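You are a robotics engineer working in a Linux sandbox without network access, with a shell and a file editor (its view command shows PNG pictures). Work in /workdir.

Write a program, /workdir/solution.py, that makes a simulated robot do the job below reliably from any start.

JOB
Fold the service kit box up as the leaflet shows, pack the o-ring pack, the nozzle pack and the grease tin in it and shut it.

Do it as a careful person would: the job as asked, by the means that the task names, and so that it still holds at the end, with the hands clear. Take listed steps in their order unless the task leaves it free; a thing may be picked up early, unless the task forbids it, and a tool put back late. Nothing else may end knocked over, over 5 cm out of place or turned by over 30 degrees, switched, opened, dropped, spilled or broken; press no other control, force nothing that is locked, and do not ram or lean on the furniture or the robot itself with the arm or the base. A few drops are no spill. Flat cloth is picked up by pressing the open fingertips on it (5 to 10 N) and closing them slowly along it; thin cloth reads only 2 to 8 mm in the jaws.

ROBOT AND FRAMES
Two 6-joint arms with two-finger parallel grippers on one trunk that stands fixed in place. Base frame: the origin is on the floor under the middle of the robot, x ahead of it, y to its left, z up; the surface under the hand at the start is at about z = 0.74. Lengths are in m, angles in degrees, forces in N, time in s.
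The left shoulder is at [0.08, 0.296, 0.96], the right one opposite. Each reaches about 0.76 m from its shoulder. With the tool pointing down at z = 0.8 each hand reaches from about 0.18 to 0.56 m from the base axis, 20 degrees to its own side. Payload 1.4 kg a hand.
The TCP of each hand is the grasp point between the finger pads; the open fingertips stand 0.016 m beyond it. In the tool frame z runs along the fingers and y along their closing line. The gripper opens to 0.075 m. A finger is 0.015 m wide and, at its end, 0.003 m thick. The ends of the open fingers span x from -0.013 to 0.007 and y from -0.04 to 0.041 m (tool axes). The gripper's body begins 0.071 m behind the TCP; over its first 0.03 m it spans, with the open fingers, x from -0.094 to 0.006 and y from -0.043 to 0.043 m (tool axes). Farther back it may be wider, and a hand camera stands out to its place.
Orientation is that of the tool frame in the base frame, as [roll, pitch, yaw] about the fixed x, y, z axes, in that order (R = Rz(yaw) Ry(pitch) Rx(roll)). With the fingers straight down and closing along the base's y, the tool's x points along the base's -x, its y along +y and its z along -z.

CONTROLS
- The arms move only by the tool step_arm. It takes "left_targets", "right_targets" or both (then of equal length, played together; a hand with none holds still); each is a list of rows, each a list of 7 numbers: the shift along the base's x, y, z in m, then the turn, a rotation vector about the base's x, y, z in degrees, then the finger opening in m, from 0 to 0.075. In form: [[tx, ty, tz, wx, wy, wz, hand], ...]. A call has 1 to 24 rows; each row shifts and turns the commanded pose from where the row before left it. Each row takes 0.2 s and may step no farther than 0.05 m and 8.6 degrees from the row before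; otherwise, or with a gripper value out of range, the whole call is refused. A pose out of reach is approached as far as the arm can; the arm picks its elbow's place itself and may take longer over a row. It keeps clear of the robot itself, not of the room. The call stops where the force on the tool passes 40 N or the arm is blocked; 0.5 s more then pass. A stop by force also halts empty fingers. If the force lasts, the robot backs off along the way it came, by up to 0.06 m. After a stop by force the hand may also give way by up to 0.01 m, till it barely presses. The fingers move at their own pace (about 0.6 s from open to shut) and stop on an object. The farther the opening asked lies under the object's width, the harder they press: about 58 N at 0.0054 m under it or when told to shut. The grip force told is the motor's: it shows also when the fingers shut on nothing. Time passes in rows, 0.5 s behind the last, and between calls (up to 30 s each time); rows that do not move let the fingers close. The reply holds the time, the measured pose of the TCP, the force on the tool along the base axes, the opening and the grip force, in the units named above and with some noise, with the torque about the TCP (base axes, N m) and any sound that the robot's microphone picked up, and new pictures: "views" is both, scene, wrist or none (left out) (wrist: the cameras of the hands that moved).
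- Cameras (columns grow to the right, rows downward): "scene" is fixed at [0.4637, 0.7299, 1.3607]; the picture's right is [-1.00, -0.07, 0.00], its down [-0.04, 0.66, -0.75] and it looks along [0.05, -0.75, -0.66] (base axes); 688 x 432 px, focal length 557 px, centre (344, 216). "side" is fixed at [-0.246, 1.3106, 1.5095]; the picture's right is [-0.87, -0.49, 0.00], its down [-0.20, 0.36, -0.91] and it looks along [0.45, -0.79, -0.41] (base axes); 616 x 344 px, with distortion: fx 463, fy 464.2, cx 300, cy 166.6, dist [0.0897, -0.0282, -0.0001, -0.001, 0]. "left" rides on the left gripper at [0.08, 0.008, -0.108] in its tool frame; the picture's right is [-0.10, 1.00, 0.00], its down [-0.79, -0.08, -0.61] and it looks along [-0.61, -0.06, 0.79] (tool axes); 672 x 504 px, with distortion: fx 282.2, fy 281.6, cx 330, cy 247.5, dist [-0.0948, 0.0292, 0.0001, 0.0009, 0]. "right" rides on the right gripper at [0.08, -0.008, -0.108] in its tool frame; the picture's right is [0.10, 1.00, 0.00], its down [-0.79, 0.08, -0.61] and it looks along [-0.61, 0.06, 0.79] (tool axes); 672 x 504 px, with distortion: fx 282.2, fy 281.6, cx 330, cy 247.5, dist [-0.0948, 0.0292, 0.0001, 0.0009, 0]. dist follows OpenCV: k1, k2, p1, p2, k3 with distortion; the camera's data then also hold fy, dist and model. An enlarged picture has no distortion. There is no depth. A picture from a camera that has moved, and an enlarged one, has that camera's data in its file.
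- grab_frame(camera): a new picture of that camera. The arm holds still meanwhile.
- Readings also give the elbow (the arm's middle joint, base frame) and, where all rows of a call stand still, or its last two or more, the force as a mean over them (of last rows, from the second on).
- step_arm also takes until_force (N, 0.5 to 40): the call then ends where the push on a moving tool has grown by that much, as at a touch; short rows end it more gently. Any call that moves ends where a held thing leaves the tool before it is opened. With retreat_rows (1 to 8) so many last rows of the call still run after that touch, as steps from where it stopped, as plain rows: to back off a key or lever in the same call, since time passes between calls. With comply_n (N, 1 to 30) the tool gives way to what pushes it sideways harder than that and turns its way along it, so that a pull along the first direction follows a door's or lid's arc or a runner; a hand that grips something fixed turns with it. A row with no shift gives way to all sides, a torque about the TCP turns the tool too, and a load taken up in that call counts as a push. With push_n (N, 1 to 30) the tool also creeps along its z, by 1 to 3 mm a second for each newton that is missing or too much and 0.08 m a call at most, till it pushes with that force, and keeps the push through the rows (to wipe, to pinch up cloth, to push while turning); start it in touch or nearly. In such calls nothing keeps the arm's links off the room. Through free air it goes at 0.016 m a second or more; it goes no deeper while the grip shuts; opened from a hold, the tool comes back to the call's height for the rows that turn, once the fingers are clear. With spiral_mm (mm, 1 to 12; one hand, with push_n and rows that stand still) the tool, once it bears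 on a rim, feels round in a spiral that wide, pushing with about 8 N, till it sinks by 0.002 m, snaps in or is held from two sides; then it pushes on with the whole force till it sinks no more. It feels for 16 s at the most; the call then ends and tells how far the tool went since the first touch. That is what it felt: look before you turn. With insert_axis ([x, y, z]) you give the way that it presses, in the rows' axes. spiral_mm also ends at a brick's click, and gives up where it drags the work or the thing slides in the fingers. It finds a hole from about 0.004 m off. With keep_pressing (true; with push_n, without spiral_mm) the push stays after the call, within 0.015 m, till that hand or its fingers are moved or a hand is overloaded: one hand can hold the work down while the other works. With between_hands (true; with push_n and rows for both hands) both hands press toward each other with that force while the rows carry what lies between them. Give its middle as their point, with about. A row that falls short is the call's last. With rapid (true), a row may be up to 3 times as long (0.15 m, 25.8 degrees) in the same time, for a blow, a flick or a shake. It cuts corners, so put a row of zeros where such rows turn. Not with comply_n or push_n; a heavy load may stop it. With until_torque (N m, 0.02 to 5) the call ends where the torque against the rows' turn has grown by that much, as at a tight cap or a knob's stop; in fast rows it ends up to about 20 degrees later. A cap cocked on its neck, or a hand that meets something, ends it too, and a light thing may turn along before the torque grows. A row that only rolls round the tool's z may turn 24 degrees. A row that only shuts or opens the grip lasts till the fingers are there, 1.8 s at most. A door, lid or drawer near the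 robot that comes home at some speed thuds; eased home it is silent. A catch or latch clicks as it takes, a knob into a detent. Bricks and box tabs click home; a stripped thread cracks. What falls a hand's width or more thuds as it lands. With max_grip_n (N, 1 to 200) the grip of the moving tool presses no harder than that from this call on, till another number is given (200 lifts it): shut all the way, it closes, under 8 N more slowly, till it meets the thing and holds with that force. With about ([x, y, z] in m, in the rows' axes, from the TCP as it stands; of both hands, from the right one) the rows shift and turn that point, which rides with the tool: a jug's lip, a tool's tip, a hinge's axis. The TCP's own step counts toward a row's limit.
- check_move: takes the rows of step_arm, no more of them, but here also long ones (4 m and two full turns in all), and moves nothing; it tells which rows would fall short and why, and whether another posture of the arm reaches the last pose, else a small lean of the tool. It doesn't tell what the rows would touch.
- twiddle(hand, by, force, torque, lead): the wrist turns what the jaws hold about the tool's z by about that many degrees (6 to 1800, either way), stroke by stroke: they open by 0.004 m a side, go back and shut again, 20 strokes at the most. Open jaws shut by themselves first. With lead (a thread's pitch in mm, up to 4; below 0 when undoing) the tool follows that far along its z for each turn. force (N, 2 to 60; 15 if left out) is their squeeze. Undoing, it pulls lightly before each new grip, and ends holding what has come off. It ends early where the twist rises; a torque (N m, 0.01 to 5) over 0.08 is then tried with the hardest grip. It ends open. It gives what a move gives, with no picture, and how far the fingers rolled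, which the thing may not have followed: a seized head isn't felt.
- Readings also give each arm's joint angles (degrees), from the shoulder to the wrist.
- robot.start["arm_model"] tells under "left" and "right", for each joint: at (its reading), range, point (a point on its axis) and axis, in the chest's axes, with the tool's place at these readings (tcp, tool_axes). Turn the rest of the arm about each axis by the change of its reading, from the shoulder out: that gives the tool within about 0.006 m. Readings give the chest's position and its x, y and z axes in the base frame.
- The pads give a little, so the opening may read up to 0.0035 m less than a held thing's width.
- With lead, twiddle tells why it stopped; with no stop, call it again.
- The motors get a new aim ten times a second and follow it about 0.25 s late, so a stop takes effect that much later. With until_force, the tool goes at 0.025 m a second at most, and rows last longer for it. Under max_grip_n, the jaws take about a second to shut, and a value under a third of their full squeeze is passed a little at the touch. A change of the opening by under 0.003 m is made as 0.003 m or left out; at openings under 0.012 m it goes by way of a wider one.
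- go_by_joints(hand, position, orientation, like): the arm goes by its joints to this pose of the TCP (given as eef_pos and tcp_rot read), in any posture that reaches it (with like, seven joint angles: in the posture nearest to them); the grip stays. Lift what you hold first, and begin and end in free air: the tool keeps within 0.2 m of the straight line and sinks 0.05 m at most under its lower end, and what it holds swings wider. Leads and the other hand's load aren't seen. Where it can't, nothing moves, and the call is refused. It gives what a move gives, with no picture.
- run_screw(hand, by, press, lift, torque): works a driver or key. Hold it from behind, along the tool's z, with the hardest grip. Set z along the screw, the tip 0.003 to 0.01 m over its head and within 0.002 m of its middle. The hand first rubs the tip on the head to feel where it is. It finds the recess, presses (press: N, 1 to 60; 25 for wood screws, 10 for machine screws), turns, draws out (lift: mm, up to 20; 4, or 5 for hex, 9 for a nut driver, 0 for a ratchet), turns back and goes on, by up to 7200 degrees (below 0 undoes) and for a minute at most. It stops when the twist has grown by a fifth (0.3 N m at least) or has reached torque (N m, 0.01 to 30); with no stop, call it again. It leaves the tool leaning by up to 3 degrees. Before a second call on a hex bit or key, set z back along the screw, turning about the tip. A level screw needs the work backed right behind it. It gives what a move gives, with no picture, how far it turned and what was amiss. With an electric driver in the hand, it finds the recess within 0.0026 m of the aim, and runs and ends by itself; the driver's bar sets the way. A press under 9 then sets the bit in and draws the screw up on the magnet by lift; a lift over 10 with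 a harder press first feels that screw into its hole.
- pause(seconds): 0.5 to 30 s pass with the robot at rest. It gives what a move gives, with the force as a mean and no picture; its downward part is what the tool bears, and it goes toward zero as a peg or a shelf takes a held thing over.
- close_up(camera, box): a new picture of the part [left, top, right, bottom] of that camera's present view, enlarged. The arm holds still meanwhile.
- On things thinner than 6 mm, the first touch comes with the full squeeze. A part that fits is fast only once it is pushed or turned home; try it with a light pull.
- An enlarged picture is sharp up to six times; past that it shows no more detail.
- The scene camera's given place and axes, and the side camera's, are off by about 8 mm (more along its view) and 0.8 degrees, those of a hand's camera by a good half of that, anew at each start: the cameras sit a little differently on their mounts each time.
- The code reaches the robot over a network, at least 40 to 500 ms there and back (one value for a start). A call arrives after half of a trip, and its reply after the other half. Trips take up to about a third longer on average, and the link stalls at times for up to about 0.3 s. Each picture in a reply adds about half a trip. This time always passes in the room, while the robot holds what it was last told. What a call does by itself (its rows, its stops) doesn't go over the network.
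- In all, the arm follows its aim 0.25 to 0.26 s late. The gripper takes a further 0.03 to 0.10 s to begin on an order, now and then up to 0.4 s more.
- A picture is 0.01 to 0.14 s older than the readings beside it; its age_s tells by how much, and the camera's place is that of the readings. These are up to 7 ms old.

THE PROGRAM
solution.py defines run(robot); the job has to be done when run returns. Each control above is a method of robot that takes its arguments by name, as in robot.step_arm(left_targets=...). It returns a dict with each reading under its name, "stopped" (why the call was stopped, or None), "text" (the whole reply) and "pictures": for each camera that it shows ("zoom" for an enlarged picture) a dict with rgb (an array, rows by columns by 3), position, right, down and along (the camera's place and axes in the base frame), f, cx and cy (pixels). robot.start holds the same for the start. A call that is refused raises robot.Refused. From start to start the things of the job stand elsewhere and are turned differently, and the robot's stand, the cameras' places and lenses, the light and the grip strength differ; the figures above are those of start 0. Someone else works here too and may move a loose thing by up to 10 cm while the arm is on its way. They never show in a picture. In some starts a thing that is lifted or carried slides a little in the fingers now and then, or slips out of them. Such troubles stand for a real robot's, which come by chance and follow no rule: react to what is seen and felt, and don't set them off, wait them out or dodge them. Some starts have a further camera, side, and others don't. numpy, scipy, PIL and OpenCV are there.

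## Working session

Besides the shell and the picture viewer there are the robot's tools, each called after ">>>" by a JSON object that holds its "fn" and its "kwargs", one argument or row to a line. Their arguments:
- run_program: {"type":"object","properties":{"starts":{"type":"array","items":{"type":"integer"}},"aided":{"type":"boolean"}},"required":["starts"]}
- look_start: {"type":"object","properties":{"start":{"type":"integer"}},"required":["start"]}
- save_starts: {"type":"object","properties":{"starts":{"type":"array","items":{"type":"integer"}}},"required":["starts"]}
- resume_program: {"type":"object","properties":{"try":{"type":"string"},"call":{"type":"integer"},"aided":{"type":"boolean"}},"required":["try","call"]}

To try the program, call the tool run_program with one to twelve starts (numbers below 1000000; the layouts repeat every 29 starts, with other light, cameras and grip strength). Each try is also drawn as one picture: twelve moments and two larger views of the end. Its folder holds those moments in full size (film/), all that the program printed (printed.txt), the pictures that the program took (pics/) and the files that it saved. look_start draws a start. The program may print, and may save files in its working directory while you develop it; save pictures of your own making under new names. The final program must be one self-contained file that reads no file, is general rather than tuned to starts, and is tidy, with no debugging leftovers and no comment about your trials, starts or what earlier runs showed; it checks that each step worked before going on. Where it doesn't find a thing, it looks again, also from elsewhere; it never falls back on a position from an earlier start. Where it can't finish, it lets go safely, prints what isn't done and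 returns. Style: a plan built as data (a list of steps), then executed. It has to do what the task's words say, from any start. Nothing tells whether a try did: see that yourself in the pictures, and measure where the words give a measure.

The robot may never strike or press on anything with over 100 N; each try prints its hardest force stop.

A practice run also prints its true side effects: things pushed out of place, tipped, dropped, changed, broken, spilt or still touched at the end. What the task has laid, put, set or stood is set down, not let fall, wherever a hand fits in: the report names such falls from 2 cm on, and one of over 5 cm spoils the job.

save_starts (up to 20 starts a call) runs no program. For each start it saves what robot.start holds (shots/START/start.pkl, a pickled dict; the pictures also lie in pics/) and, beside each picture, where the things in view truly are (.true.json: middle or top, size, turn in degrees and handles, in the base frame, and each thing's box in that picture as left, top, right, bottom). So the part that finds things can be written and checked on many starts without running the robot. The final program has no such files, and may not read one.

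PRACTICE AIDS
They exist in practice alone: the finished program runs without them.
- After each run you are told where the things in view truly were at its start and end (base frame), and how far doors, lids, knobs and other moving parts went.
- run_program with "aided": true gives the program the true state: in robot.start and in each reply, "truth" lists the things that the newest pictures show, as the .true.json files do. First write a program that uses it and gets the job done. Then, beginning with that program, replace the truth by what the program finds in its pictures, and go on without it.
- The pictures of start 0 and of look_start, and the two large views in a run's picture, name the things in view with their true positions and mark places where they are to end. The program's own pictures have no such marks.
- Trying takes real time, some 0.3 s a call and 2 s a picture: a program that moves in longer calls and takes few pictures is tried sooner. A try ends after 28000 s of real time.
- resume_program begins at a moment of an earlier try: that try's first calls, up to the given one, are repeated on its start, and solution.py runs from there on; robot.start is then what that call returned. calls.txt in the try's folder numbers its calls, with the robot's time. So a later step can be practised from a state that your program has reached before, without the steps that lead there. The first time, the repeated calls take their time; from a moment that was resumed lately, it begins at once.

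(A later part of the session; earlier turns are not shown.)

```bash
cd /workdir; cat src/find.py src/vision.py src/body.py src/card.py
```

```text
# ---------------------------------------------------------------- looking

BOARD = block((-150, 145), (-450, 450), (780, 830))
PARK = {hand: tool_at(leaning(-16 * s, 10), np.array([.28, .24 * s, .955])) for hand, s in SIGN.items()}
TABLE_TOP = block(np.arange(340, 640, 15), np.arange(-400, 250, 15), TABLE * 1000)
CAMERAS = ("scene", *HANDS)


def ramp(x, zero, one):
    return np.clip((x - zero) / (one - zero), 0, 1)


# Colours are judged by the logarithms of red, green and blue over those of the table.

def dark_blue(r, g, b):
    return ramp(b - 1.15 * r, .55, .75)


def yellow(r, g, b):
    return ramp(g - b, .1, .45)


def red(r, g, b):
    return ramp(r - g, .15, .45)


class Thing:
    """A thing to pack: its size, its colour, its place in the box, and where it was last seen."""

    def __init__(self, name, size, colour, berth):
        self.name, self.size, self.colour, self.berth = name, np.divide(size, 1000), colour, berth
        self.round = size[0] == size[1]
        self.T = None
        self.aside = np.zeros(3)

    def outside(self, points):
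        """How far points, given in the thing's own frame, lie outside its outline."""
        if self.round:
            return np.linalg.norm(points[..., :2], axis=-1) - self.size[0] / 2
        return (np.abs(points[..., :2]) - self.size[:2] / 2).max(-1)

    def corners(self, margin=0):
        x, y, z = self.size * 1000
        return apply(self.T, block((-x / 2 - margin, x / 2 + margin), (-y / 2 - margin, y / 2 + margin), (0, z)))

    def find(self, views, centre, reach):
        """Look for the thing within reach of a point, standing at its level. Tells whether it is there."""
        tints = [self.colour(*view.tints).astype(np.float32) for view in views]
        for tint, view in zip(tints, views):
            tint[view.hidden > 0] = np.nan
        yaws = np.arange(0, 1 if self.round else 180, 10)
        for cell in (.003, .001):
            n, m = int(reach / cell), int(.06 / cell)
            grid = np.arange(-n - m, n + m + 1) * cell
            maps = np.array([np.minimum(*[view.from_above(tint, centre[0] + grid, centre[1] + grid, centre[2] + z)
                                          for z in (0, self.size[2])]) for view, tint in zip(views, tints)])
            seen = np.nansum(maps, 0) / np.maximum(np.isfinite(maps).sum(0), 1)
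            around = np.stack(np.broadcast_arrays(grid[n:-n, None], grid[None, n:-n], 0), -1)
            matches = []
            for yaw in yaws:
                d = self.outside(around @ rz(yaw)) / cell
                inside = np.clip(.5 - d, 0, 1)
                ring = np.clip(.5 + .008 / cell - d, 0, 1) - inside
                matches.append(cv2.filter2D(seen, -1, inside / inside.sum() - 1.6 * ring / ring.sum())[m:-m, m:-m])
            a, i, j = np.unravel_index(np.argmax(matches), np.shape(matches))
            centre, reach, yaw = centre + np.array([i - n, j - n, 0]) * cell, .006, yaws[a]
            yaws = yaws if self.round else yaw + np.arange(-9, 10, 1.5)
        self.match = np.max(matches)
        if self.match > .42:
            self.T = pose(rz(yaw), centre)
        return self.match > .42


class Eyes:
    """The scene camera and the hands' cameras, with what their given poses are off by."""

    def __init__(self, rig):
        self.rig = rig
        self.whole = {camera: View(rig.robot.start["pictures"][camera]) for camera in CAMERAS}
        self.corrections = dict.fromkeys(CAMERAS, np.eye(4))
        self.table = {}

    def given_pose(self, camera):
        return self.rig.arms[camera].camera if camera in HANDS else self.whole[camera].told

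    def pose_of(self, camera):
        """The corrections of a hand's camera hold for its parking pose."""
        away = camera in HANDS and np.linalg.norm(difference(self.rig.arms[camera].T, PARK[camera])) > .04
        return self.given_pose(camera) if away else self.corrections[camera] @ self.given_pose(camera)

    def take(self, camera, points=None):
        """A new picture, enlarged to these points, with the robot masked."""
        if points is None:
            picture = self.rig.robot.grab_frame(camera=camera)["pictures"][camera]
        else:
            whole = self.whole[camera]
            u = np.clip(whole.project(points, self.pose_of(camera)), 0, whole.size)
            half = whole.size / 2 * np.clip((np.ptp(u, axis=0) / whole.size).max(), 1 / 6, 1)
            middle = np.clip((u.min(0) + u.max(0)) / 2, half, whole.size - half)
            part = np.r_[middle - half, middle + half].round().astype(int).tolist()
            picture = self.rig.robot.close_up(camera=camera, box=part)["pictures"]["zoom"]
        view = View(picture)
        if camera in HANDS:
            arm = self.rig.arms[camera]
            arm.q = arm.chain.ik(view.told @ inv(arm.told_mount), arm.q)
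        view.T = self.pose_of(camera)
        parts = [BOARD, *[part for arm in self.rig.arms.values() for part in arm_parts(arm)]]
        view.hidden = silhouette(view, parts, int(view.f[0] * (.025 if camera in HANDS else .012)))
        view.tints = self.tints(camera, view)
        return view

    def tints(self, camera, view):
        light = np.log(cv2.GaussianBlur(view.rgb.astype(np.float32), (0, 0), .8) + 8)
        u = view.project(TABLE_TOP)
        x, y = u[view.shows(u)].astype(int).T
        brown = light[y, x][light[y, x, 0] - light[y, x, 2] > .4]
        if len(brown) > 30 or camera not in self.table:
            self.table[camera] = np.median(brown if len(brown) else light.reshape(-1, 3), 0)
        return np.moveaxis(light - self.table[camera], -1, 0)

    def aligned(self, camera, box, slack):
        """A new picture with its camera fitted to the flat blank, or None if it shows too little of that."""
        view = self.take(camera, None if camera in HANDS else extent(box, slack + .02))
        given, turn = view.T, .06 if camera in HANDS else .015
        for tilt in ((0, 0), (1, 0), (-1, 0), (0, 1), (0, -1)):
            view.T = shifted(given, turn * np.r_[0, 0, 0, tilt, 0])
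            if slack > .02:
                view.T = box.T @ inv(search_card([view], box, slack, 12).T) @ view.T
            fit_card([view], box, np.zeros(6), {}, [[.015] * 3 + [turn] * 3], [.016, .012, .008, .005, .003, .002, .0012])
            hits = agreement([view], box)
            if share(hits) > .75 and hits.sum() > 70:
                return view

    def register(self, box):
        """Make all cameras agree on the flat blank, the hands being parked."""
        for camera in CAMERAS:
            view = self.aligned(camera, box, .05)
            if view:
                self.corrections[camera] = view.T @ inv(self.given_pose(camera))


def outline_points(box):
    return np.vstack([apply(F, np.c_[PANELS[name][3], np.zeros(len(PANELS[name][3]))] / 1000)
                      for name, F in box.frames().items()])


def extent(box, margin):
    """Points that bound the card, with a margin round it."""
    return (outline_points(box)[:, None] + block((-1000, 1000), (-1000, 1000), (0, 1000)) * margin).reshape(-1, 3)


def follow_card(views, box, before, creases):
    """The card as the views show it, with the edge points that they bear out.

    box is what is expected, before the angles that were last seen, and creases the ranges of
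    those that were worked on since, from the floor outward.
    """
    place, cameras = [.01, .01, 0, 0, 0, .05], [[.0006] * 3 + [.002] * 3] * len(views)
    starts = [view.T for view in views]
    steady, loose = ~edges_carried_by(creases), dict.fromkeys(HINGES, 3)

    def fit(box, bends, radii, among=True):
        for view, T in zip(views, starts):
            view.T = T
        box = fit_card(views, box, place, bends, cameras, radii, among)
        box.hits = agreement(views, box, among)
        return box

    def scanned(box, branch, alone):
        for k, crease in enumerate(branch):
            later = branch[k + 1:] if alone and crease != "wall top" else []
            low, high = creases[crease]
            box = scan_crease(views, box, crease, np.arange(low, high + 1, 3), ~edges_carried_by(later))
        return box

    def best(boxes):
        """The first is what is expected; another has to be clearly better."""
        return max(boxes, key=lambda box: 2 * box.hits.sum() - len(box.hits) + 30 * (box is boxes[0]))

    def refined(box):
        return fit(box, loose | dict.fromkeys(creases, 8), [.004, .003, .002, .0015])

    placed = [fit(box, loose, [.008, .005, .003, .002], steady)]
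    for reach, turn in ((.04, 10), (.14, 40), (.22, 100)):
        if share(best(placed).hits) < .75:
            placed.append(fit(search_card(views, box, reach, turn, steady), loose, [.008, .005, .003, .002], steady))
    box = refined(best(placed).bent({crease: box.angles[crease] for crease in creases}))
    for root in dict.fromkeys(carried_by(crease)[-1] for crease in creases):
        branch = [crease for crease in creases if root in carried_by(crease)]
        unchanged = box.bent({crease: before[crease] for crease in branch})
        sprung = box.bent({crease: .65 * box.angles[crease] for crease in branch})
        box = best([box, *map(refined, (scanned(box, branch, True), scanned(unchanged, branch, True), scanned(sprung, branch, False)))])
    return refined(box)


# ---------------------------------------------------------------- seeing the card

class View:
    """A picture with its camera."""

    def __init__(self, picture, T=None):
        self.rgb = picture["rgb"]
        self.f = np.array([picture["f"], picture.get("fy", picture["f"])])
        self.c = np.array([picture["cx"], picture["cy"]])
        self.dist = np.array(picture.get("dist", np.zeros(5)), float)
        axes = np.array([picture["right"], picture["down"], picture["along"]]).T
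        self.told = pose(Rotation.from_matrix(axes).as_matrix(), picture["position"])
        self.T = self.told if T is None else T
        self.size = np.array(self.rgb.shape[1::-1])
        self.white = cv2.GaussianBlur(self.rgb.min(2).astype(np.float32) / 255, (0, 0), .6)
        self.hidden = np.zeros(self.rgb.shape[:2], np.uint8)

    def project(self, points, T=None):
        """Pixels of points; those behind the camera land far outside the picture."""
        p = apply(inv(self.T if T is None else T), points)
        x = p[..., :2] / np.maximum(p[..., 2:], 1e-3)
        r2 = np.minimum((x ** 2).sum(-1, keepdims=True), 3)
        k1, k2, p1, p2, _ = self.dist
        skew = 2 * x[..., :1] * x[..., 1:] * [p1, p2] + (r2 + 2 * x ** 2) * [p2, p1]
        return (x * (1 + k1 * r2 + k2 * r2 ** 2) + skew) * self.f + self.c - .5

    def rays(self, pixels):
        K = np.array([[self.f[0], 0, self.c[0] - .5], [0, self.f[1], self.c[1] - .5], [0, 0, 1]])
        x = cv2.undistortPointsIter(np.asarray(pixels, float).reshape(-1, 1, 2), K, self.dist, None, None,
                                    (cv2.TERM_CRITERIA_COUNT, 20, 0))[:, 0]
        return np.c_[x, np.ones(len(x))] @ self.T[:3, :3].T

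    def on_level(self, pixels, z):
        d = self.rays(pixels)
        return self.T[:3, 3] + d * ((z - self.T[2, 3]) / np.minimum(d[:, 2:], -1e-3))

    def sample(self, image, pixels):
        p = np.asarray(pixels, np.float32)
        return map_coordinates(image, [p[..., 1], p[..., 0]], order=1, mode="nearest")

    def from_above(self, image, xs, ys, z):
        """An image of this view laid on a level grid; what is out of sight is not a number."""
        u = self.project(np.stack(np.broadcast_arrays(xs[:, None], ys[None, :], z), -1)).astype(np.float32)
        return cv2.remap(image, u[..., 0], u[..., 1], cv2.INTER_LINEAR, borderValue=np.nan)

    def shows(self, pixels, margin=2):
        inside = ((pixels >= margin) & (pixels < self.size - 1 - margin)).all(-1)
        u = np.clip(np.round(pixels), 0, self.size - 1).astype(int)
        return inside & (self.hidden[u[..., 1], u[..., 0]] == 0)


# ---------------------------------------------------------------- the shape of the arms

def block(x, y, z):
    return np.array(np.meshgrid(x, y, z)).reshape(3, -1).T / 1000


def ball(centre, radius):
    d = np.array([v for v in block(*[(-1, 0, 1)] * 3) if v.any()])
    return centre + radius * d / np.linalg.norm(d, axis=1, keepdims=True)


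FINGER_SECTIONS = [(16, -4.3, 2.2), (0, -15, 4.5), (-15, -29, 8), (-31, -48, 15), (-50, -80, 22)]


def hand_parts(opening):
    """Convex pieces of a hand in its tool frame, each as its corners."""
    parts = [block((-94, 7), (-50, 50), (-71, -101)), block((-75, -13), (-31, 31), (-101, -190)),
             block((-14, 90), (-16, 16), (-112, -128)), block((76, 108), (-24, 24), (-108, -138))]
    for s in (1, -1):
        y = s * opening * 500
        sections = [block((x, 7), (y, y + s * thick), z) for z, x, thick in FINGER_SECTIONS]
        parts += [np.vstack(pair) for pair in zip(sections, sections[1:])]
        parts.append(block((-94, 8), (y - s * 3, y + s * 23), (-50, -71)))
    return parts


def arm_parts(arm):
    """Convex pieces of a whole arm in the base frame."""
    _, P, A = arm.chain.frames(arm.q + arm.offsets)
    P = apply(arm.base, P)
    motor = 1.5 * P[4] - .5 * P[5]
    links = [(P[1], .05, P[2], .055), (P[2], .055, P[3], .045), (P[3], .048, motor, .046), (P[4], .042, P[5], .036)]
    return [apply(arm.T, part) for part in hand_parts(arm.opening)] + [
        np.vstack([ball(a, r), ball(b, t)]) for a, r, b, t in links]


def silhouette(view, parts, margin):
    """Mask of the pixels that convex pieces cover."""
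    mask = np.zeros(view.rgb.shape[:2], np.uint8)
    for part in parts:
        a, b = np.triu_indices(len(part), 1)
        if apply(inv(view.T), part)[:, 2].min() < .05:
            part = np.vstack([part[a] + t * (part[b] - part[a]) for t in np.linspace(0, 1, 9)])
        p = apply(inv(view.T), part)
        ahead = (p[:, 2] > .01) & (np.hypot(p[:, 0], p[:, 1]) < 2.5 * p[:, 2])
        if ahead.sum() > 2:
            cv2.fillConvexPoly(mask, cv2.convexHull(view.project(part[ahead]).round().astype(np.int32)), 1)
    return cv2.dilate(mask, np.ones((2 * margin + 1,) * 2, np.uint8))


# ---------------------------------------------------------------- the card
# Box frame: origin on the table under the middle of the floor, x from the front wall to the
# lid, y to the left, z up. Outlines are those of the flat blank, in mm.

TABLE = 0.74
CARD = 0.003


def mirrored(points):
    return [(x, -y) for x, y in points[::-1]]


def both_halves(points):
    return points + mirrored(points)


def card_panels():
    """name: (parent, a point of the hinge, hinge axis, outline clockwise from above)."""
    panels = {
        "floor": (None, None, None, both_halves([(-69.1, 86.5), (69.1, 86.5)])),
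        "front wall": ("floor", (-69.1, 0), (0, 1), both_halves([(-114.8, 87.9), (-69.1, 87.9)])),
        "wall top": ("front wall", (-114, 0), (0, 1), both_halves([(-120.9, 83.9), (-114, 83.9)])),
        "inner wall": ("wall top", (-120.9, 0), (0, 1), both_halves(
            [(-163.8, 31.3), (-166.8, 32.8), (-166.8, 63.7), (-163.8, 65.2), (-163.8, 80.9), (-120.9, 83.9)])),
        "back wall": ("floor", (69.1, 0), (0, -1), both_halves([(69.1, 86.7), (114.9, 86.7)])),
        "lid": ("back wall", (114, 0), (0, -1), both_halves([(114, 83), (243.6, 83)])),
        "tuck": ("lid", (242.6, 0), (0, -1), both_halves([(242.6, 77.9), (280.4, 65.8)])),
    }
    for hand, s in zip(HANDS, (1, -1)):
        for name, parent, point, axis, outline in (
                ("side", "floor", (0, 86.5), (s, 0), [(-66.3, 86.5), (-66.3, 131.8), (66.3, 131.8), (66.3, 86.5)]),
                ("front ear", hand + " side", (-65.7, 110), (0, 1),
                 [(-65.7, 89.8), (-124.3, 89.8), (-124.3, 119.7), (-104.1, 129.8), (-65.7, 129.8)]),
                ("back ear", hand + " side", (65.7, 110), (0, -1),
                 [(65.7, 129.8), (98.7, 129.9), (119.1, 119.8), (119.1, 89.8), (65.7, 89.8)]),
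                ("wing", "lid", (178, 82), (s, 0),
                 [(121, 82), (122.4, 89.8), (129.8, 99.9), (144.2, 110.4), (161.7, 119.4), (222.5, 119.4), (237, 82)])):
            panels[f"{hand} {name}"] = (parent, (point[0], s * point[1]), axis, outline if s > 0 else mirrored(outline))
    return panels


PANELS = card_panels()
HINGES = [name for name in PANELS if name != "floor"]
SLOT = [(-60, 29.4), (-60, 65.2), (-64.5, 65.2), (-64.5, 29.4)]


def hinge_line(name):
    _, point, axis, _ = PANELS[name]
    return np.array([point[0] / 1000, point[1] / 1000, CARD / 2]), np.array([axis[0], axis[1], 0.])


class Box:
    """Where the card lies and how far each of its creases is bent (degrees)."""

    def __init__(self, T, angles=None):
        self.T = T
        self.angles = dict.fromkeys(HINGES, 0.) | (angles or {})

    def bent(self, angles, still="floor"):
        """The card with other angles, one panel staying where it is."""
        box = Box(self.T, self.angles | angles)
        if still != "floor":
            box.T = self.frames()[still] @ inv(box.frames()[still]) @ box.T
        return box

    def frames(self):
        """For each panel, the pose that takes points of the flat blank to the base frame."""
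        F = {"floor": self.T}
        for name in HINGES:
            F[name] = F[PANELS[name][0]] @ turn_about(*hinge_line(name), np.radians(self.angles[name]))
        return F

    def at(self, x, y, z, panel="floor"):
        """A point given in mm on the flat blank, carried along by a panel."""
        return apply(self.T if panel == "floor" else self.frames()[panel], np.array([x, y, z]) / 1000)
```

```bash
cd /workdir; cat src/track.py src/kin.py; cat runs/065_start3/log.txt
```

```text
# ---------------------------------------------------------------- fitting the card to pictures

def card_edges(spacing=3.):
    """Points along the panels' edges: panel, panel beyond its crease (or -1), crease, place on
    the flat blank, direction and outward normal."""
    names = list(PANELS)
    outlines = [(name, PANELS[name][3]) for name in HINGES] + [("floor", SLOT), ("floor", mirrored(SLOT))]
    found = []
    for name, outline in outlines:
        creases = [other for other in HINGES if other == name or PANELS[other][0] == name]
        for a, b in zip(np.array(outline, float), np.roll(outline, -1, 0)):
            length = np.linalg.norm(b - a)
            along = (b - a) / length
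            on = [c for c in creases if abs(along @ PANELS[c][2]) > .99 and
                  abs((a - PANELS[c][1]) @ [along[1], -along[0]]) < 1.6]
            beyond = names.index(PANELS[name][0] if on[0] == name else on[0]) if on else -1
            for s in np.linspace(1.5, length - 1.5, int(length / spacing) + 1) if length > 5 else ():
                found.append((names.index(name), beyond, HINGES.index(on[0]) if on else 0,
                              *(a + s * along) / 1000, *along, -along[1], along[0]))
    found = np.array(found)
    return *found[:, :3].T.astype(int), *[np.c_[found[:, k:k + 2], np.zeros(len(found))] for k in (3, 5, 7)]


def carried_by(name):
    return [] if name == "floor" else [name] + carried_by(PANELS[name][0])


def half_planes(outline):
    hull = cv2.convexHull(np.float32(outline) / 1000, clockwise=False)[:, 0].astype(float)
    d = np.roll(hull, -1, 0) - hull
    normals = np.c_[d[:, 1], -d[:, 0]] / np.linalg.norm(d, axis=1, keepdims=True)
    return normals, (normals * hull).sum(1)


EDGE_PANEL, EDGE_BEYOND, EDGE_CREASE, EDGE_POINT, EDGE_ALONG, EDGE_OUT = card_edges()
CARRIED = np.array([[hinge in carried_by(name) for hinge in HINGES] for name in PANELS])
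HULLS = [half_planes(PANELS[name][3]) for name in PANELS]


def in_line(frames, eye, points, own):
    """Which points have a panel other than their own before them, and which behind them."""
    before, behind = np.zeros((2, len(points)), bool)
    distance = np.linalg.norm(points - eye, axis=1)
    for k, (F, (normals, bounds)) in enumerate(zip(frames, HULLS)):
        e, p = apply(inv(F), eye), apply(inv(F), points)
        for level in (0, CARD):
            t = (level - e[2]) / np.where(np.abs(p[:, 2] - e[2]) < 1e-9, 1e-9, p[:, 2] - e[2])
            hit = (t > 0) & (own != k) & ((e[:2] + t[:, None] * (p[:, :2] - e[:2])) @ normals.T < bounds + .0003).all(1)
            before |= hit & ((1 - t) * distance > .002)
            behind |= hit & ((t - 1) * distance > .005)
    return before, behind


def visible_edges(view, box, among=True):
    """Edge points where the camera sees white card end: index, place, pixel, outward normal there.

    These are cut edges whose dark face shows, and cuts and folds that stand against the room,
    but not the shaded feet of the walls.
    """
    frames = np.array([F for F in map(box.frames().get, PANELS)])
    eye = view.T[:3, 3]
    inner = np.array([apply(inv(F), eye)[2] > CARD / 2 for F in frames])
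    folded = np.array([box.angles[name] > 40 for name in HINGES])
    k = np.flatnonzero(among & ((EDGE_BEYOND < 0) | folded[EDGE_CREASE] & ~inner[EDGE_PANEL] & inner[EDGE_BEYOND]))
    panel = EDGE_PANEL[k]
    P, along, out = (np.einsum("nij,nj->ni", frames[panel, :3, :3], v) for v in (
        EDGE_POINT[k] + np.outer(inner[panel], [0, 0, CARD]), EDGE_ALONG[k], EDGE_OUT[k]))
    P += frames[panel, :3, 3]
    u = view.project(P)
    t = view.project(P + 1e-4 * along) - u
    n = np.c_[-t[:, 1], t[:, 0]] / (np.linalg.norm(t, axis=1, keepdims=True) + 1e-12)
    across = ((view.project(P + 1e-4 * out) - u) * n).sum(1)
    n *= np.sign(across)[:, None]
    depth = np.maximum((P - eye) @ view.T[:3, 2], 1e-3)
    slant = np.abs(across) * 1e4 * depth / view.f[0]
    dark = (EDGE_BEYOND[k] < 0) & (((eye - P) * out).sum(1) * CARD * view.f[0] / depth ** 2 > .8)
    before, behind = in_line(frames, eye, P, panel)
    shaded = (EDGE_BEYOND[k] == 0) & (frames[panel, 2, 2] < .6)
    good = view.shows(u) & (depth > .03) & (slant > .12) & ~before & ~shaded & (dark | ~behind)
    return k[good], P[good], u[good], n[good]


def find_edges(view, u, n, radius):
    """Where white card ends along each normal: offset in pixels and strength."""
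    s = np.arange(-radius - 1, radius + 1.01, .5)
    line = u[:, None] + n[:, None] * s[None, :, None]
    white = view.sample(view.white, line)
    fall = (white[:, :-2] - white[:, 2:]) / (white[:, :-2] + .25) * view.shows(line[:, 1:-1], 0)
    s = s[1:-1]
    j = np.clip((np.minimum(fall, .2 + .2 * fall) * np.exp(-(s / radius) ** 2)).argmax(1), 1, len(s) - 2)
    rows = np.arange(len(j))
    drop = white[:, :-2] - white[:, 2:]
    for _ in range(2):
        j = np.clip(j + np.sign(drop[rows, j + 1] - drop[rows, j - 1]).astype(int) *
                    (np.maximum(drop[rows, j + 1], drop[rows, j - 1]) > drop[rows, j]), 1, len(s) - 2)
    a, b, c = drop[rows, j - 1], drop[rows, j], drop[rows, j + 1]
    return s[j] + .25 * np.clip((a - c) / np.minimum(a - 2 * b + c, -1e-6), -2, 2), fall[rows, j]


def twisted(T, d, centre):
    R = rotvec(d[3:])
    return pose(R, centre + d[:3] - R @ centre) @ T


def fit_card(views, box, place, bends, cameras, radii, among=True):
    """Fit the card, and the cameras, to the edges in the views.

    place, bends and cameras are the spreads of the box's pose, of its creases and of each
    camera's pose; radii are the search widths of the rounds, in metres.
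    """
    centre = box.T[:3, 3].copy()
    spread = np.r_[place, np.radians([bends.get(name, 0) for name in HINGES]), np.ravel(cameras)] + 1e-7
    x = np.zeros(len(spread))
    first, starts = box, [view.T for view in views]
    for radius in radii:
        found = []
        for view in views:
            k, P, u, n = visible_edges(view, box, among)
            reach = float(np.clip(radius * view.f[0] / np.linalg.norm(centre - view.T[:3, 3]), 1.5, 45))
            offset, strength = find_edges(view, u, n, reach)
            local = np.einsum("nij,nj->ni", np.array([inv(F) for F in map(box.frames().get, PANELS)])[EDGE_PANEL[k]],
                              np.c_[P, np.ones(len(P))])
            good = strength > .06
            found.append((EDGE_PANEL[k][good], local[good], (u + n * offset[:, None])[good], n[good], reach))
        for _ in range(3):
            frames = box.frames()
            stack = np.array([frames[name] for name in PANELS])
            pivots = np.array([apply(frames[name], hinge_line(name)[0]) for name in HINGES])
            axes = np.array([frames[name][:3, :3] @ hinge_line(name)[1] for name in HINGES])
            H, g = np.diag(spread ** -2.), x / spread ** 2
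            for i, (view, (panel, local, target, n, reach)) in enumerate(zip(views, found)):
                P = np.einsum("nij,nj->ni", stack[panel], local)[:, :3]
                u = view.project(P)
                r = ((u - target) * n).sum(1)
                G = np.stack([((view.project(P + e) - u) * n).sum(1) / 1e-5 for e in np.eye(3) * 1e-5], 1)
                J = np.zeros((len(P), len(x)))
                J[:, :6] = np.c_[G, np.cross(P - centre, G)]
                J[:, 6:20] = np.einsum("nhi,ni->nh", np.cross(axes, P[:, None] - pivots), G) * CARRIED[panel]
                J[:, 20 + 6 * i:26 + 6 * i] = -J[:, :6]
                scale = max(.5, reach / 4)
                w = 1 / (1 + (r / scale) ** 2) ** 2 / (2.5 * scale) ** 2
                H += J.T @ (J * w[:, None])
                g += J.T @ (w * r)
            x -= np.linalg.solve(H, g)
            box = Box(twisted(first.T, x[:6], centre),
                      {name: first.angles[name] + np.degrees(x[6 + j]) for j, name in enumerate(HINGES)})
            for i, view in enumerate(views):
                view.T = twisted(starts[i], x[20 + 6 * i:26 + 6 * i], centre)
    box.spread = np.sqrt(np.diag(np.linalg.inv(H)))
    return box


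def agreement(views, box, among=True, within=.0015):
    """For each edge point in sight, whether the picture has an edge there."""
    found = []
    for view in views:
        _, _, u, n = visible_edges(view, box, among)
        reach = max(within * view.f[0] / np.linalg.norm(box.T[:3, 3] - view.T[:3, 3]), 1)
        offset, strength = find_edges(view, u, n, 1.5 * reach)
        found.append((strength > .06) & (np.abs(offset) < reach))
    return np.concatenate(found)


def share(hits):
    return hits.sum() / (len(hits) + 4)


def edges_carried_by(creases):
    """Which edge points move with any of these creases."""
    return CARRIED[:, [HINGES.index(name) for name in creases]].any(1)[EDGE_PANEL]


def scan_crease(views, box, crease, angles, among=True):
    """The card with a crease at that of the angles which the pictures bear out best."""
    among = edges_carried_by([crease]) & among

    def score(angle):
        hits = agreement(views, box.bent({crease: angle}), among, .0025)
        return 2 * hits.sum() - len(hits) - .05 * abs(angle - box.angles[crease])

    return box.bent({crease: max(angles, key=score)})


def search_card(views, box, reach, turn, among=True, cell=.004):
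    """The card, shifted by up to reach and turned by up to turn to where its outline stands out best."""
    n, m = int(reach / cell), int(.32 / cell)
    turns = np.arange(-turn, turn + .1, 2)
    grid = np.arange(-n - m, n + m + 1) * cell
    centre = box.T[:3, 3]
    total = np.zeros((len(turns), 2 * n + 1, 2 * n + 1), np.float32)
    for view in views:
        whole = copy.copy(view)
        whole.shows = lambda pixels: np.ones(len(pixels), bool)
        _, P, u, normal = (v[::4] for v in visible_edges(whole, box, among))
        light = np.where(view.hidden, np.nan, np.log(view.white + .1)).astype(np.float32)
        step = normal * .005 * view.f[0] / np.linalg.norm(P - view.T[:3, 3], axis=1, keepdims=True)
        levels = np.round((P[:, 2] - TABLE - CARD) / .015) * .015 + TABLE + CARD
        for z in np.unique(levels):
            image = view.from_above(light, centre[0] + grid, centre[1] + grid, z)
            here = (levels == z) & (np.abs(u - view.c) < 1.6 * view.f).all(1)
            if here.any():
                pairs = np.stack([view.on_level(u[here] + s * step[here], z) - centre for s in (-1, 1)], 1)
                for sheet, angle in zip(total, turns):
                    for (i, j), (k, l) in np.clip(np.round((pairs @ rz(angle).T)[..., :2] / cell).astype(int) + m, 0, 2 * m):
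                        fall = image[i:i + 2 * n + 1, j:j + 2 * n + 1] - image[k:k + 2 * n + 1, l:l + 2 * n + 1]
                        sheet += np.where(np.isnan(fall), 0, np.clip(fall, -.4, .4) - .1)
    a, i, j = np.unravel_index(total.argmax(), total.shape)
    return Box(twisted(box.T, np.array([(i - n) * cell, (j - n) * cell, 0, 0, 0, np.radians(turns[a])]), centre), box.angles)


# ---------------------------------------------------------------- calibration

TIP_MARK = np.array([.0065, .0012, .012])


def tip_marks(opening):
    return np.array([TIP_MARK * [1, s, 1] + [0, s * opening / 2, 0] for s in (1, -1)])


def fingertips_in(view, mount, opening):
    """Pixels of the two fingertips in an enlarged picture of the hand's own camera."""
    red = cv2.GaussianBlur(view.rgb[..., 0].astype(np.float32), (0, 0), 1)
    rows, columns = np.indices(red.shape)
    found = []
    for mark in tip_marks(opening):
        u = view.project(mark, mount)
        mm = view.f[0] * .001 / np.linalg.norm(mark - mount[:3, 3])
        near = np.hypot(columns - u[0], rows - u[1]) < 18 * mm
        dark = np.percentile(red[near], 4)
        light = np.percentile(red[near & (red > dark + 40)], 25) if (red[near] > dark + 40).any() else dark
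        count, labels, stats, _ = cv2.connectedComponentsWithStats((near & (red < (dark + light) / 2)).astype(np.uint8))
        if count < 2:
            return None
        y, x = np.nonzero(labels == 1 + stats[1:, cv2.CC_STAT_AREA].argmax())
        end = y < y.min() + 2.5 * mm
        if np.ptp(x[end]) > 7 * mm or np.hypot(x[end].mean() - u[0], y.min() - u[1]) > 15 * mm:
            return None
        found.append([x[end].mean(), y[end].mean()])
    return np.array(found)


def calibrate(arms, looks, tips, places):
    """Fit each arm's joint offsets, base and camera mount to its views of the blank.

    looks: per hand, (joints, sides, number of the blank's place, camera pose in the box frame);
    tips: per hand, (view, opening, pixels). Gives the blank's places and the misfit of each look.
    """
    spread = np.r_[np.radians([1.5] * 6), [.006] * 3, np.radians([.8] * 3), [.004] * 3, np.radians([.4] * 3),
                   [.001] * 3, np.radians([.2] * 3)]
    shoulder = {hand: arm.chain.points[1] for hand, arm in arms.items()}
    first = 3 * len(places)

    def misfits(x):
        moved = [twisted(T, np.array([dx, dy, 0, 0, 0, turn]) * .05, T[:3, 3])
                 for T, (dx, dy, turn) in zip(places, x[:first].reshape(-1, 3) * [1, 1, 4])]
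        seen, pixels = [], []
        for (hand, arm), p in zip(arms.items(), x[first:].reshape(len(arms), -1) * spread):
            arm.offsets = p[:6]
            arm.base = twisted(np.eye(4), p[6:12], shoulder[hand])
            arm.mount = arm.told_mount @ shifted(np.eye(4), p[12:18])
            arm.flange = shifted(np.eye(4), p[18:])
            for q, side, place, camera in looks[hand]:
                d = difference(arm.true_pose(q, side), moved[place] @ camera @ inv(arm.mount))
                seen.append(d / np.repeat([.0005, .002], 3) / max(np.linalg.norm(camera[:3, 3]) / .25, 1) ** 2)
            for view, opening, found in tips[hand]:
                pixels.append((view.project(tip_marks(opening), arm.mount) - found).ravel() / (view.f[0] * .001))
        return moved, np.array(seen), np.ravel(pixels)

    def residuals(x, soft):
        _, seen, pixels = misfits(x)
        return np.r_[(seen / (1 + (seen / soft) ** 2) ** .25).ravel(), pixels, x]

    x = np.zeros(first + len(arms) * len(spread))
    for soft in (30, 3):
        x = least_squares(residuals, x, x_scale="jac", max_nfev=6, args=(soft,)).x
    moved, seen, _ = misfits(x)
    return moved, np.linalg.norm(seen[:, :3], axis=1) * .0005
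import copy
import re
from collections import Counter, namedtuple
from contextlib import suppress
from functools import partial

import numpy as np
import cv2
from scipy.ndimage import map_coordinates
from scipy.optimize import least_squares
from scipy.spatial.transform import Rotation

HANDS = ("left", "right")
SIGN = {"left": 1, "right": -1}
OTHER = {"left": "right", "right": "left"}


def rotvec(v):
    return cv2.Rodrigues(np.asarray(v, float))[0]


def logrot(R):
    return Rotation.from_matrix(R).as_rotvec()


def rx(deg):
    return rotvec([np.radians(deg), 0, 0])


def ry(deg):
    return rotvec([0, np.radians(deg), 0])


def rz(deg):
    return rotvec([0, 0, np.radians(deg)])


def cosd(deg):
    return np.cos(np.radians(deg))


def sind(deg):
    return np.sin(np.radians(deg))


def pose(R=None, p=(0, 0, 0)):
    T = np.eye(4)
    if R is not None:
        T[:3, :3] = R
    T[:3, 3] = p
    return T


def yaw_of(T):
    return np.degrees(np.arctan2(T[1, 0], T[0, 0]))


def inv(T):
    return pose(T[:3, :3].T, -T[:3, :3].T @ T[:3, 3])


def apply(T, p):
    return np.asarray(p, float) @ T[:3, :3].T + T[:3, 3]


def turn_about(point, axis, rad):
    R = rotvec(np.asarray(axis, float) * rad)
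    return pose(R, point - R @ point)


def unit(v):
    v = np.asarray(v, float)
    return v / np.linalg.norm(v)


def difference(A, B):
    """Shift and rotation vector that lead from pose A to pose B."""
    return np.r_[B[:3, 3] - A[:3, 3], logrot(B[:3, :3] @ A[:3, :3].T)]


def shifted(T, d):
    return pose(rotvec(d[3:]) @ T[:3, :3], T[:3, 3] + d[:3])


class Chain:
    """Kinematics of one arm, from the model that the robot reports."""

    REAL = [0, 1, 3, 4, 5, 6]

    def __init__(self, start, hand):
        m = start["arm_model"][hand]
        chest = pose(np.array(start["chest axes"]).T, start["chest position"])
        self.q0 = np.radians(np.array(m["at"])[self.REAL])
        self.limits = np.radians(np.array(m["range"])[self.REAL])
        self.points = apply(chest, np.array(m["point"])[self.REAL])
        self.axes = np.array([unit(chest[:3, :3] @ m["axis"][i]) for i in self.REAL])
        tool = Rotation.from_matrix(np.array(m["tool_axes"]).T).as_matrix()
        self.tool = chest @ pose(tool, m["tcp"])

    def frames(self, q):
        T, points, axes = np.eye(4), [], []
        for point, axis, dq in zip(self.points, self.axes, q - self.q0):
            points.append(apply(T, point))
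            axes.append(T[:3, :3] @ axis)
            T = T @ turn_about(point, axis, dq)
        return T @ self.tool, np.array(points), np.array(axes)

    def fk(self, q):
        return self.frames(q)[0]

    def jacobian(self, q):
        T, points, axes = self.frames(q)
        return T, np.vstack([np.cross(axes, T[:3, 3] - points).T, axes.T])

    def ik(self, goal, q, limits=None):
        """Joint angles for a pose. At a joint's limit the tool leans rather than miss its place."""
        low, high = (self.limits if limits is None else limits).T
        weight = np.array([1, 1, 1, .03, .03, .03])
        q = np.clip(q, low, high)
        for _ in range(60):
            T, J = self.jacobian(q)
            e = difference(T, goal) * weight
            J = J * weight[:, None]
            for _ in range(2):
                dq = np.linalg.solve(J.T @ J + 1e-6 * np.eye(6), J.T @ e)
                J = J * ~((q <= low) & (dq < 0) | (q >= high) & (dq > 0))
            if np.abs(dq).max() < 2e-5:
                break
            q = np.clip(q + dq * min(1, .3 / np.abs(dq).max()), low, high)
        return q
061_start3/ck_22.pkl
   moved [-5.5 65.6 93.4] [ 0.7 -3.9 83.9]
    tuck71 62 want[ 0.  62.3 93.6] [-1.2 63.1 93.8] F[ 1.2 -2.9 -2.3] o0.0 T=72 L=60 WT=86 BW=91 FW=89 IW=93 RBE=90 LBE=90 RW=88 LW=88 RFE=90 box[-6.3  0.1  1. ] 0 t0
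   moved [-0.5 58.7 87.6] [ 0.4 -2.2 81.8]
    tuck88 64 want[ 0.  59.  84.5] [-0.7 58.3 85.6] F[ 0.1 -3.4 -3.5] o0.0 T=86 L=63 WT=86 BW=90 IW=93 FW=89 RBE=90 LBE=90 RW=88 RFE=90 LFE=90 box[-6.3  1.1  1. ] 0 t0
   moved [ 1.5 52.6 81.7] [ 0.3 -2.7 79.2]
    tuck102 66 want[-0.  55.4 77.7] [-8.7 56.2 75.7] F[ 0.1 -4.4 -3.2] o0.0 T=94 L=68 WT=86 BW=88 IW=93 FW=89 RFE=90 RBE=90 LBE=90 RW=88 LFE=90 box[-6.3  1.1  1. ] 0 t0
   moved [-3.  52.3 74.5] [ 0.7 -2.3 73.3]
    tuck106 70 want[ 0.  55.8 68.6] [-0.8 54.2 70.7] F[ 0.6 -5.2 -3.2] o0.0 T=94 L=75 WT=86 IW=93 FW=89 BW=85 RFE=90 LFE=90 RBE=89 LBE=89 RW=88 box[-6.3  1.1  1. ] 0 t0
   moved [ 1.  53.9 67.5] [ 1.   0.2 68.9]
    tuck105 74 want[ 0.  57.4 59.9] [ 1.  55.7 63. ] F[-0.  -5.2 -3. ] o0.0 T=93 WT=86 L=78 IW=93 FW=89 BW=85 RFE=90 LFE=90 RBE=89 LBE=89 RW=88 box[-5.3  0.1  1. ] 0 t0
   moved [-0.3 56.5 59.1] [ 1.   2.3 63.6]
    tuck102 78 want[ 0.  59.2 51.1] [ 3.  57.  56.1] F[-0.4 -5.8 -3.5] o0.0 T=92 WT=86 L=83 FW=89 IW=93 BW=86 LFE=90 RFE=90 RBE=89 LBE=89 RW=88 box[-5.3  0.1  1. ] 0 t0
    down [ 0.7  5.  54.9] F[ -0.3   3.8 -15.4] o71.5 WT=86 T=90 L=88 FW=89 IW=93 BW=87 LFE=90 RFE=90 RBE=89 LBE=89 RW=88 box[-5.3  0.1  1. ] 0 t0
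    l [ 3.  57.1 55.9] F[-0.3 -5.9 -3.4] o0.0 WT=86 T=90 L=88 FW=89 IW=93 BW=87 LFE=90 RFE=90 RBE=89 LBE=89 RW=88 box[-5.3  0.1  1. ] 0 t0
    away [ 0.7  5.2 54.9] F[ -0.2   3.7 -15.4] o71.5 L=88 WT=86 BW=87 T=90 FW=89 IW=93 RBE=89 LBE=89 RFE=90 RW=88 LFE=90 box[-5.3  0.1  1. ] 0 t0
    l [-1.3 84.4 75.9] F[-0.9 -1.  -2. ] o0.0 L=88 WT=86 BW=87 T=90 FW=89 IW=93 RBE=89 LBE=89 RFE=90 RW=88 LFE=90 box[-5.3  0.1  1. ] 0 t0
    press [ 1.   9.1 43.9] F[-0.4  1.9 -8.7] o71.1 L=92 WT=86 BW=91 FW=89 IW=93 T=88 RBE=92 LBE=92 RFE=90 RW=88 LFE=90 box[-5.3  0.1  1. ] 0 t0
    free [ 0.1  7.8 64.1] F[ 0.   0.2 -1.2] o71.3 L=94 WT=86 FW=89 IW=93 BW=89 T=86 RFE=90 RBE=90 LFE=90 LBE=90 RW=88 box[-5.3  0.1  1. ] 0 t0
  look799x3 cpu20.3 t1550 trust0.71 box[360.1  36.8] -89.3 FW=89 WT=87 IW=92 BW=89 L=95 T=86 LS=93 LFE=90 LBE=82 LW=87 RS=90 RFE=90 RBE=89 RW=88 || off[-6.1  0.2] -0.2 true:  !o-r[-0.5  8.2] 1 m0.77 tilt0
    later WT=86 RFE=90 FW=89 IW=93 T=86 LFE=90 RS=90 RW=88 L=94 box[-6.1  0.2  1. ] -0 t0
```

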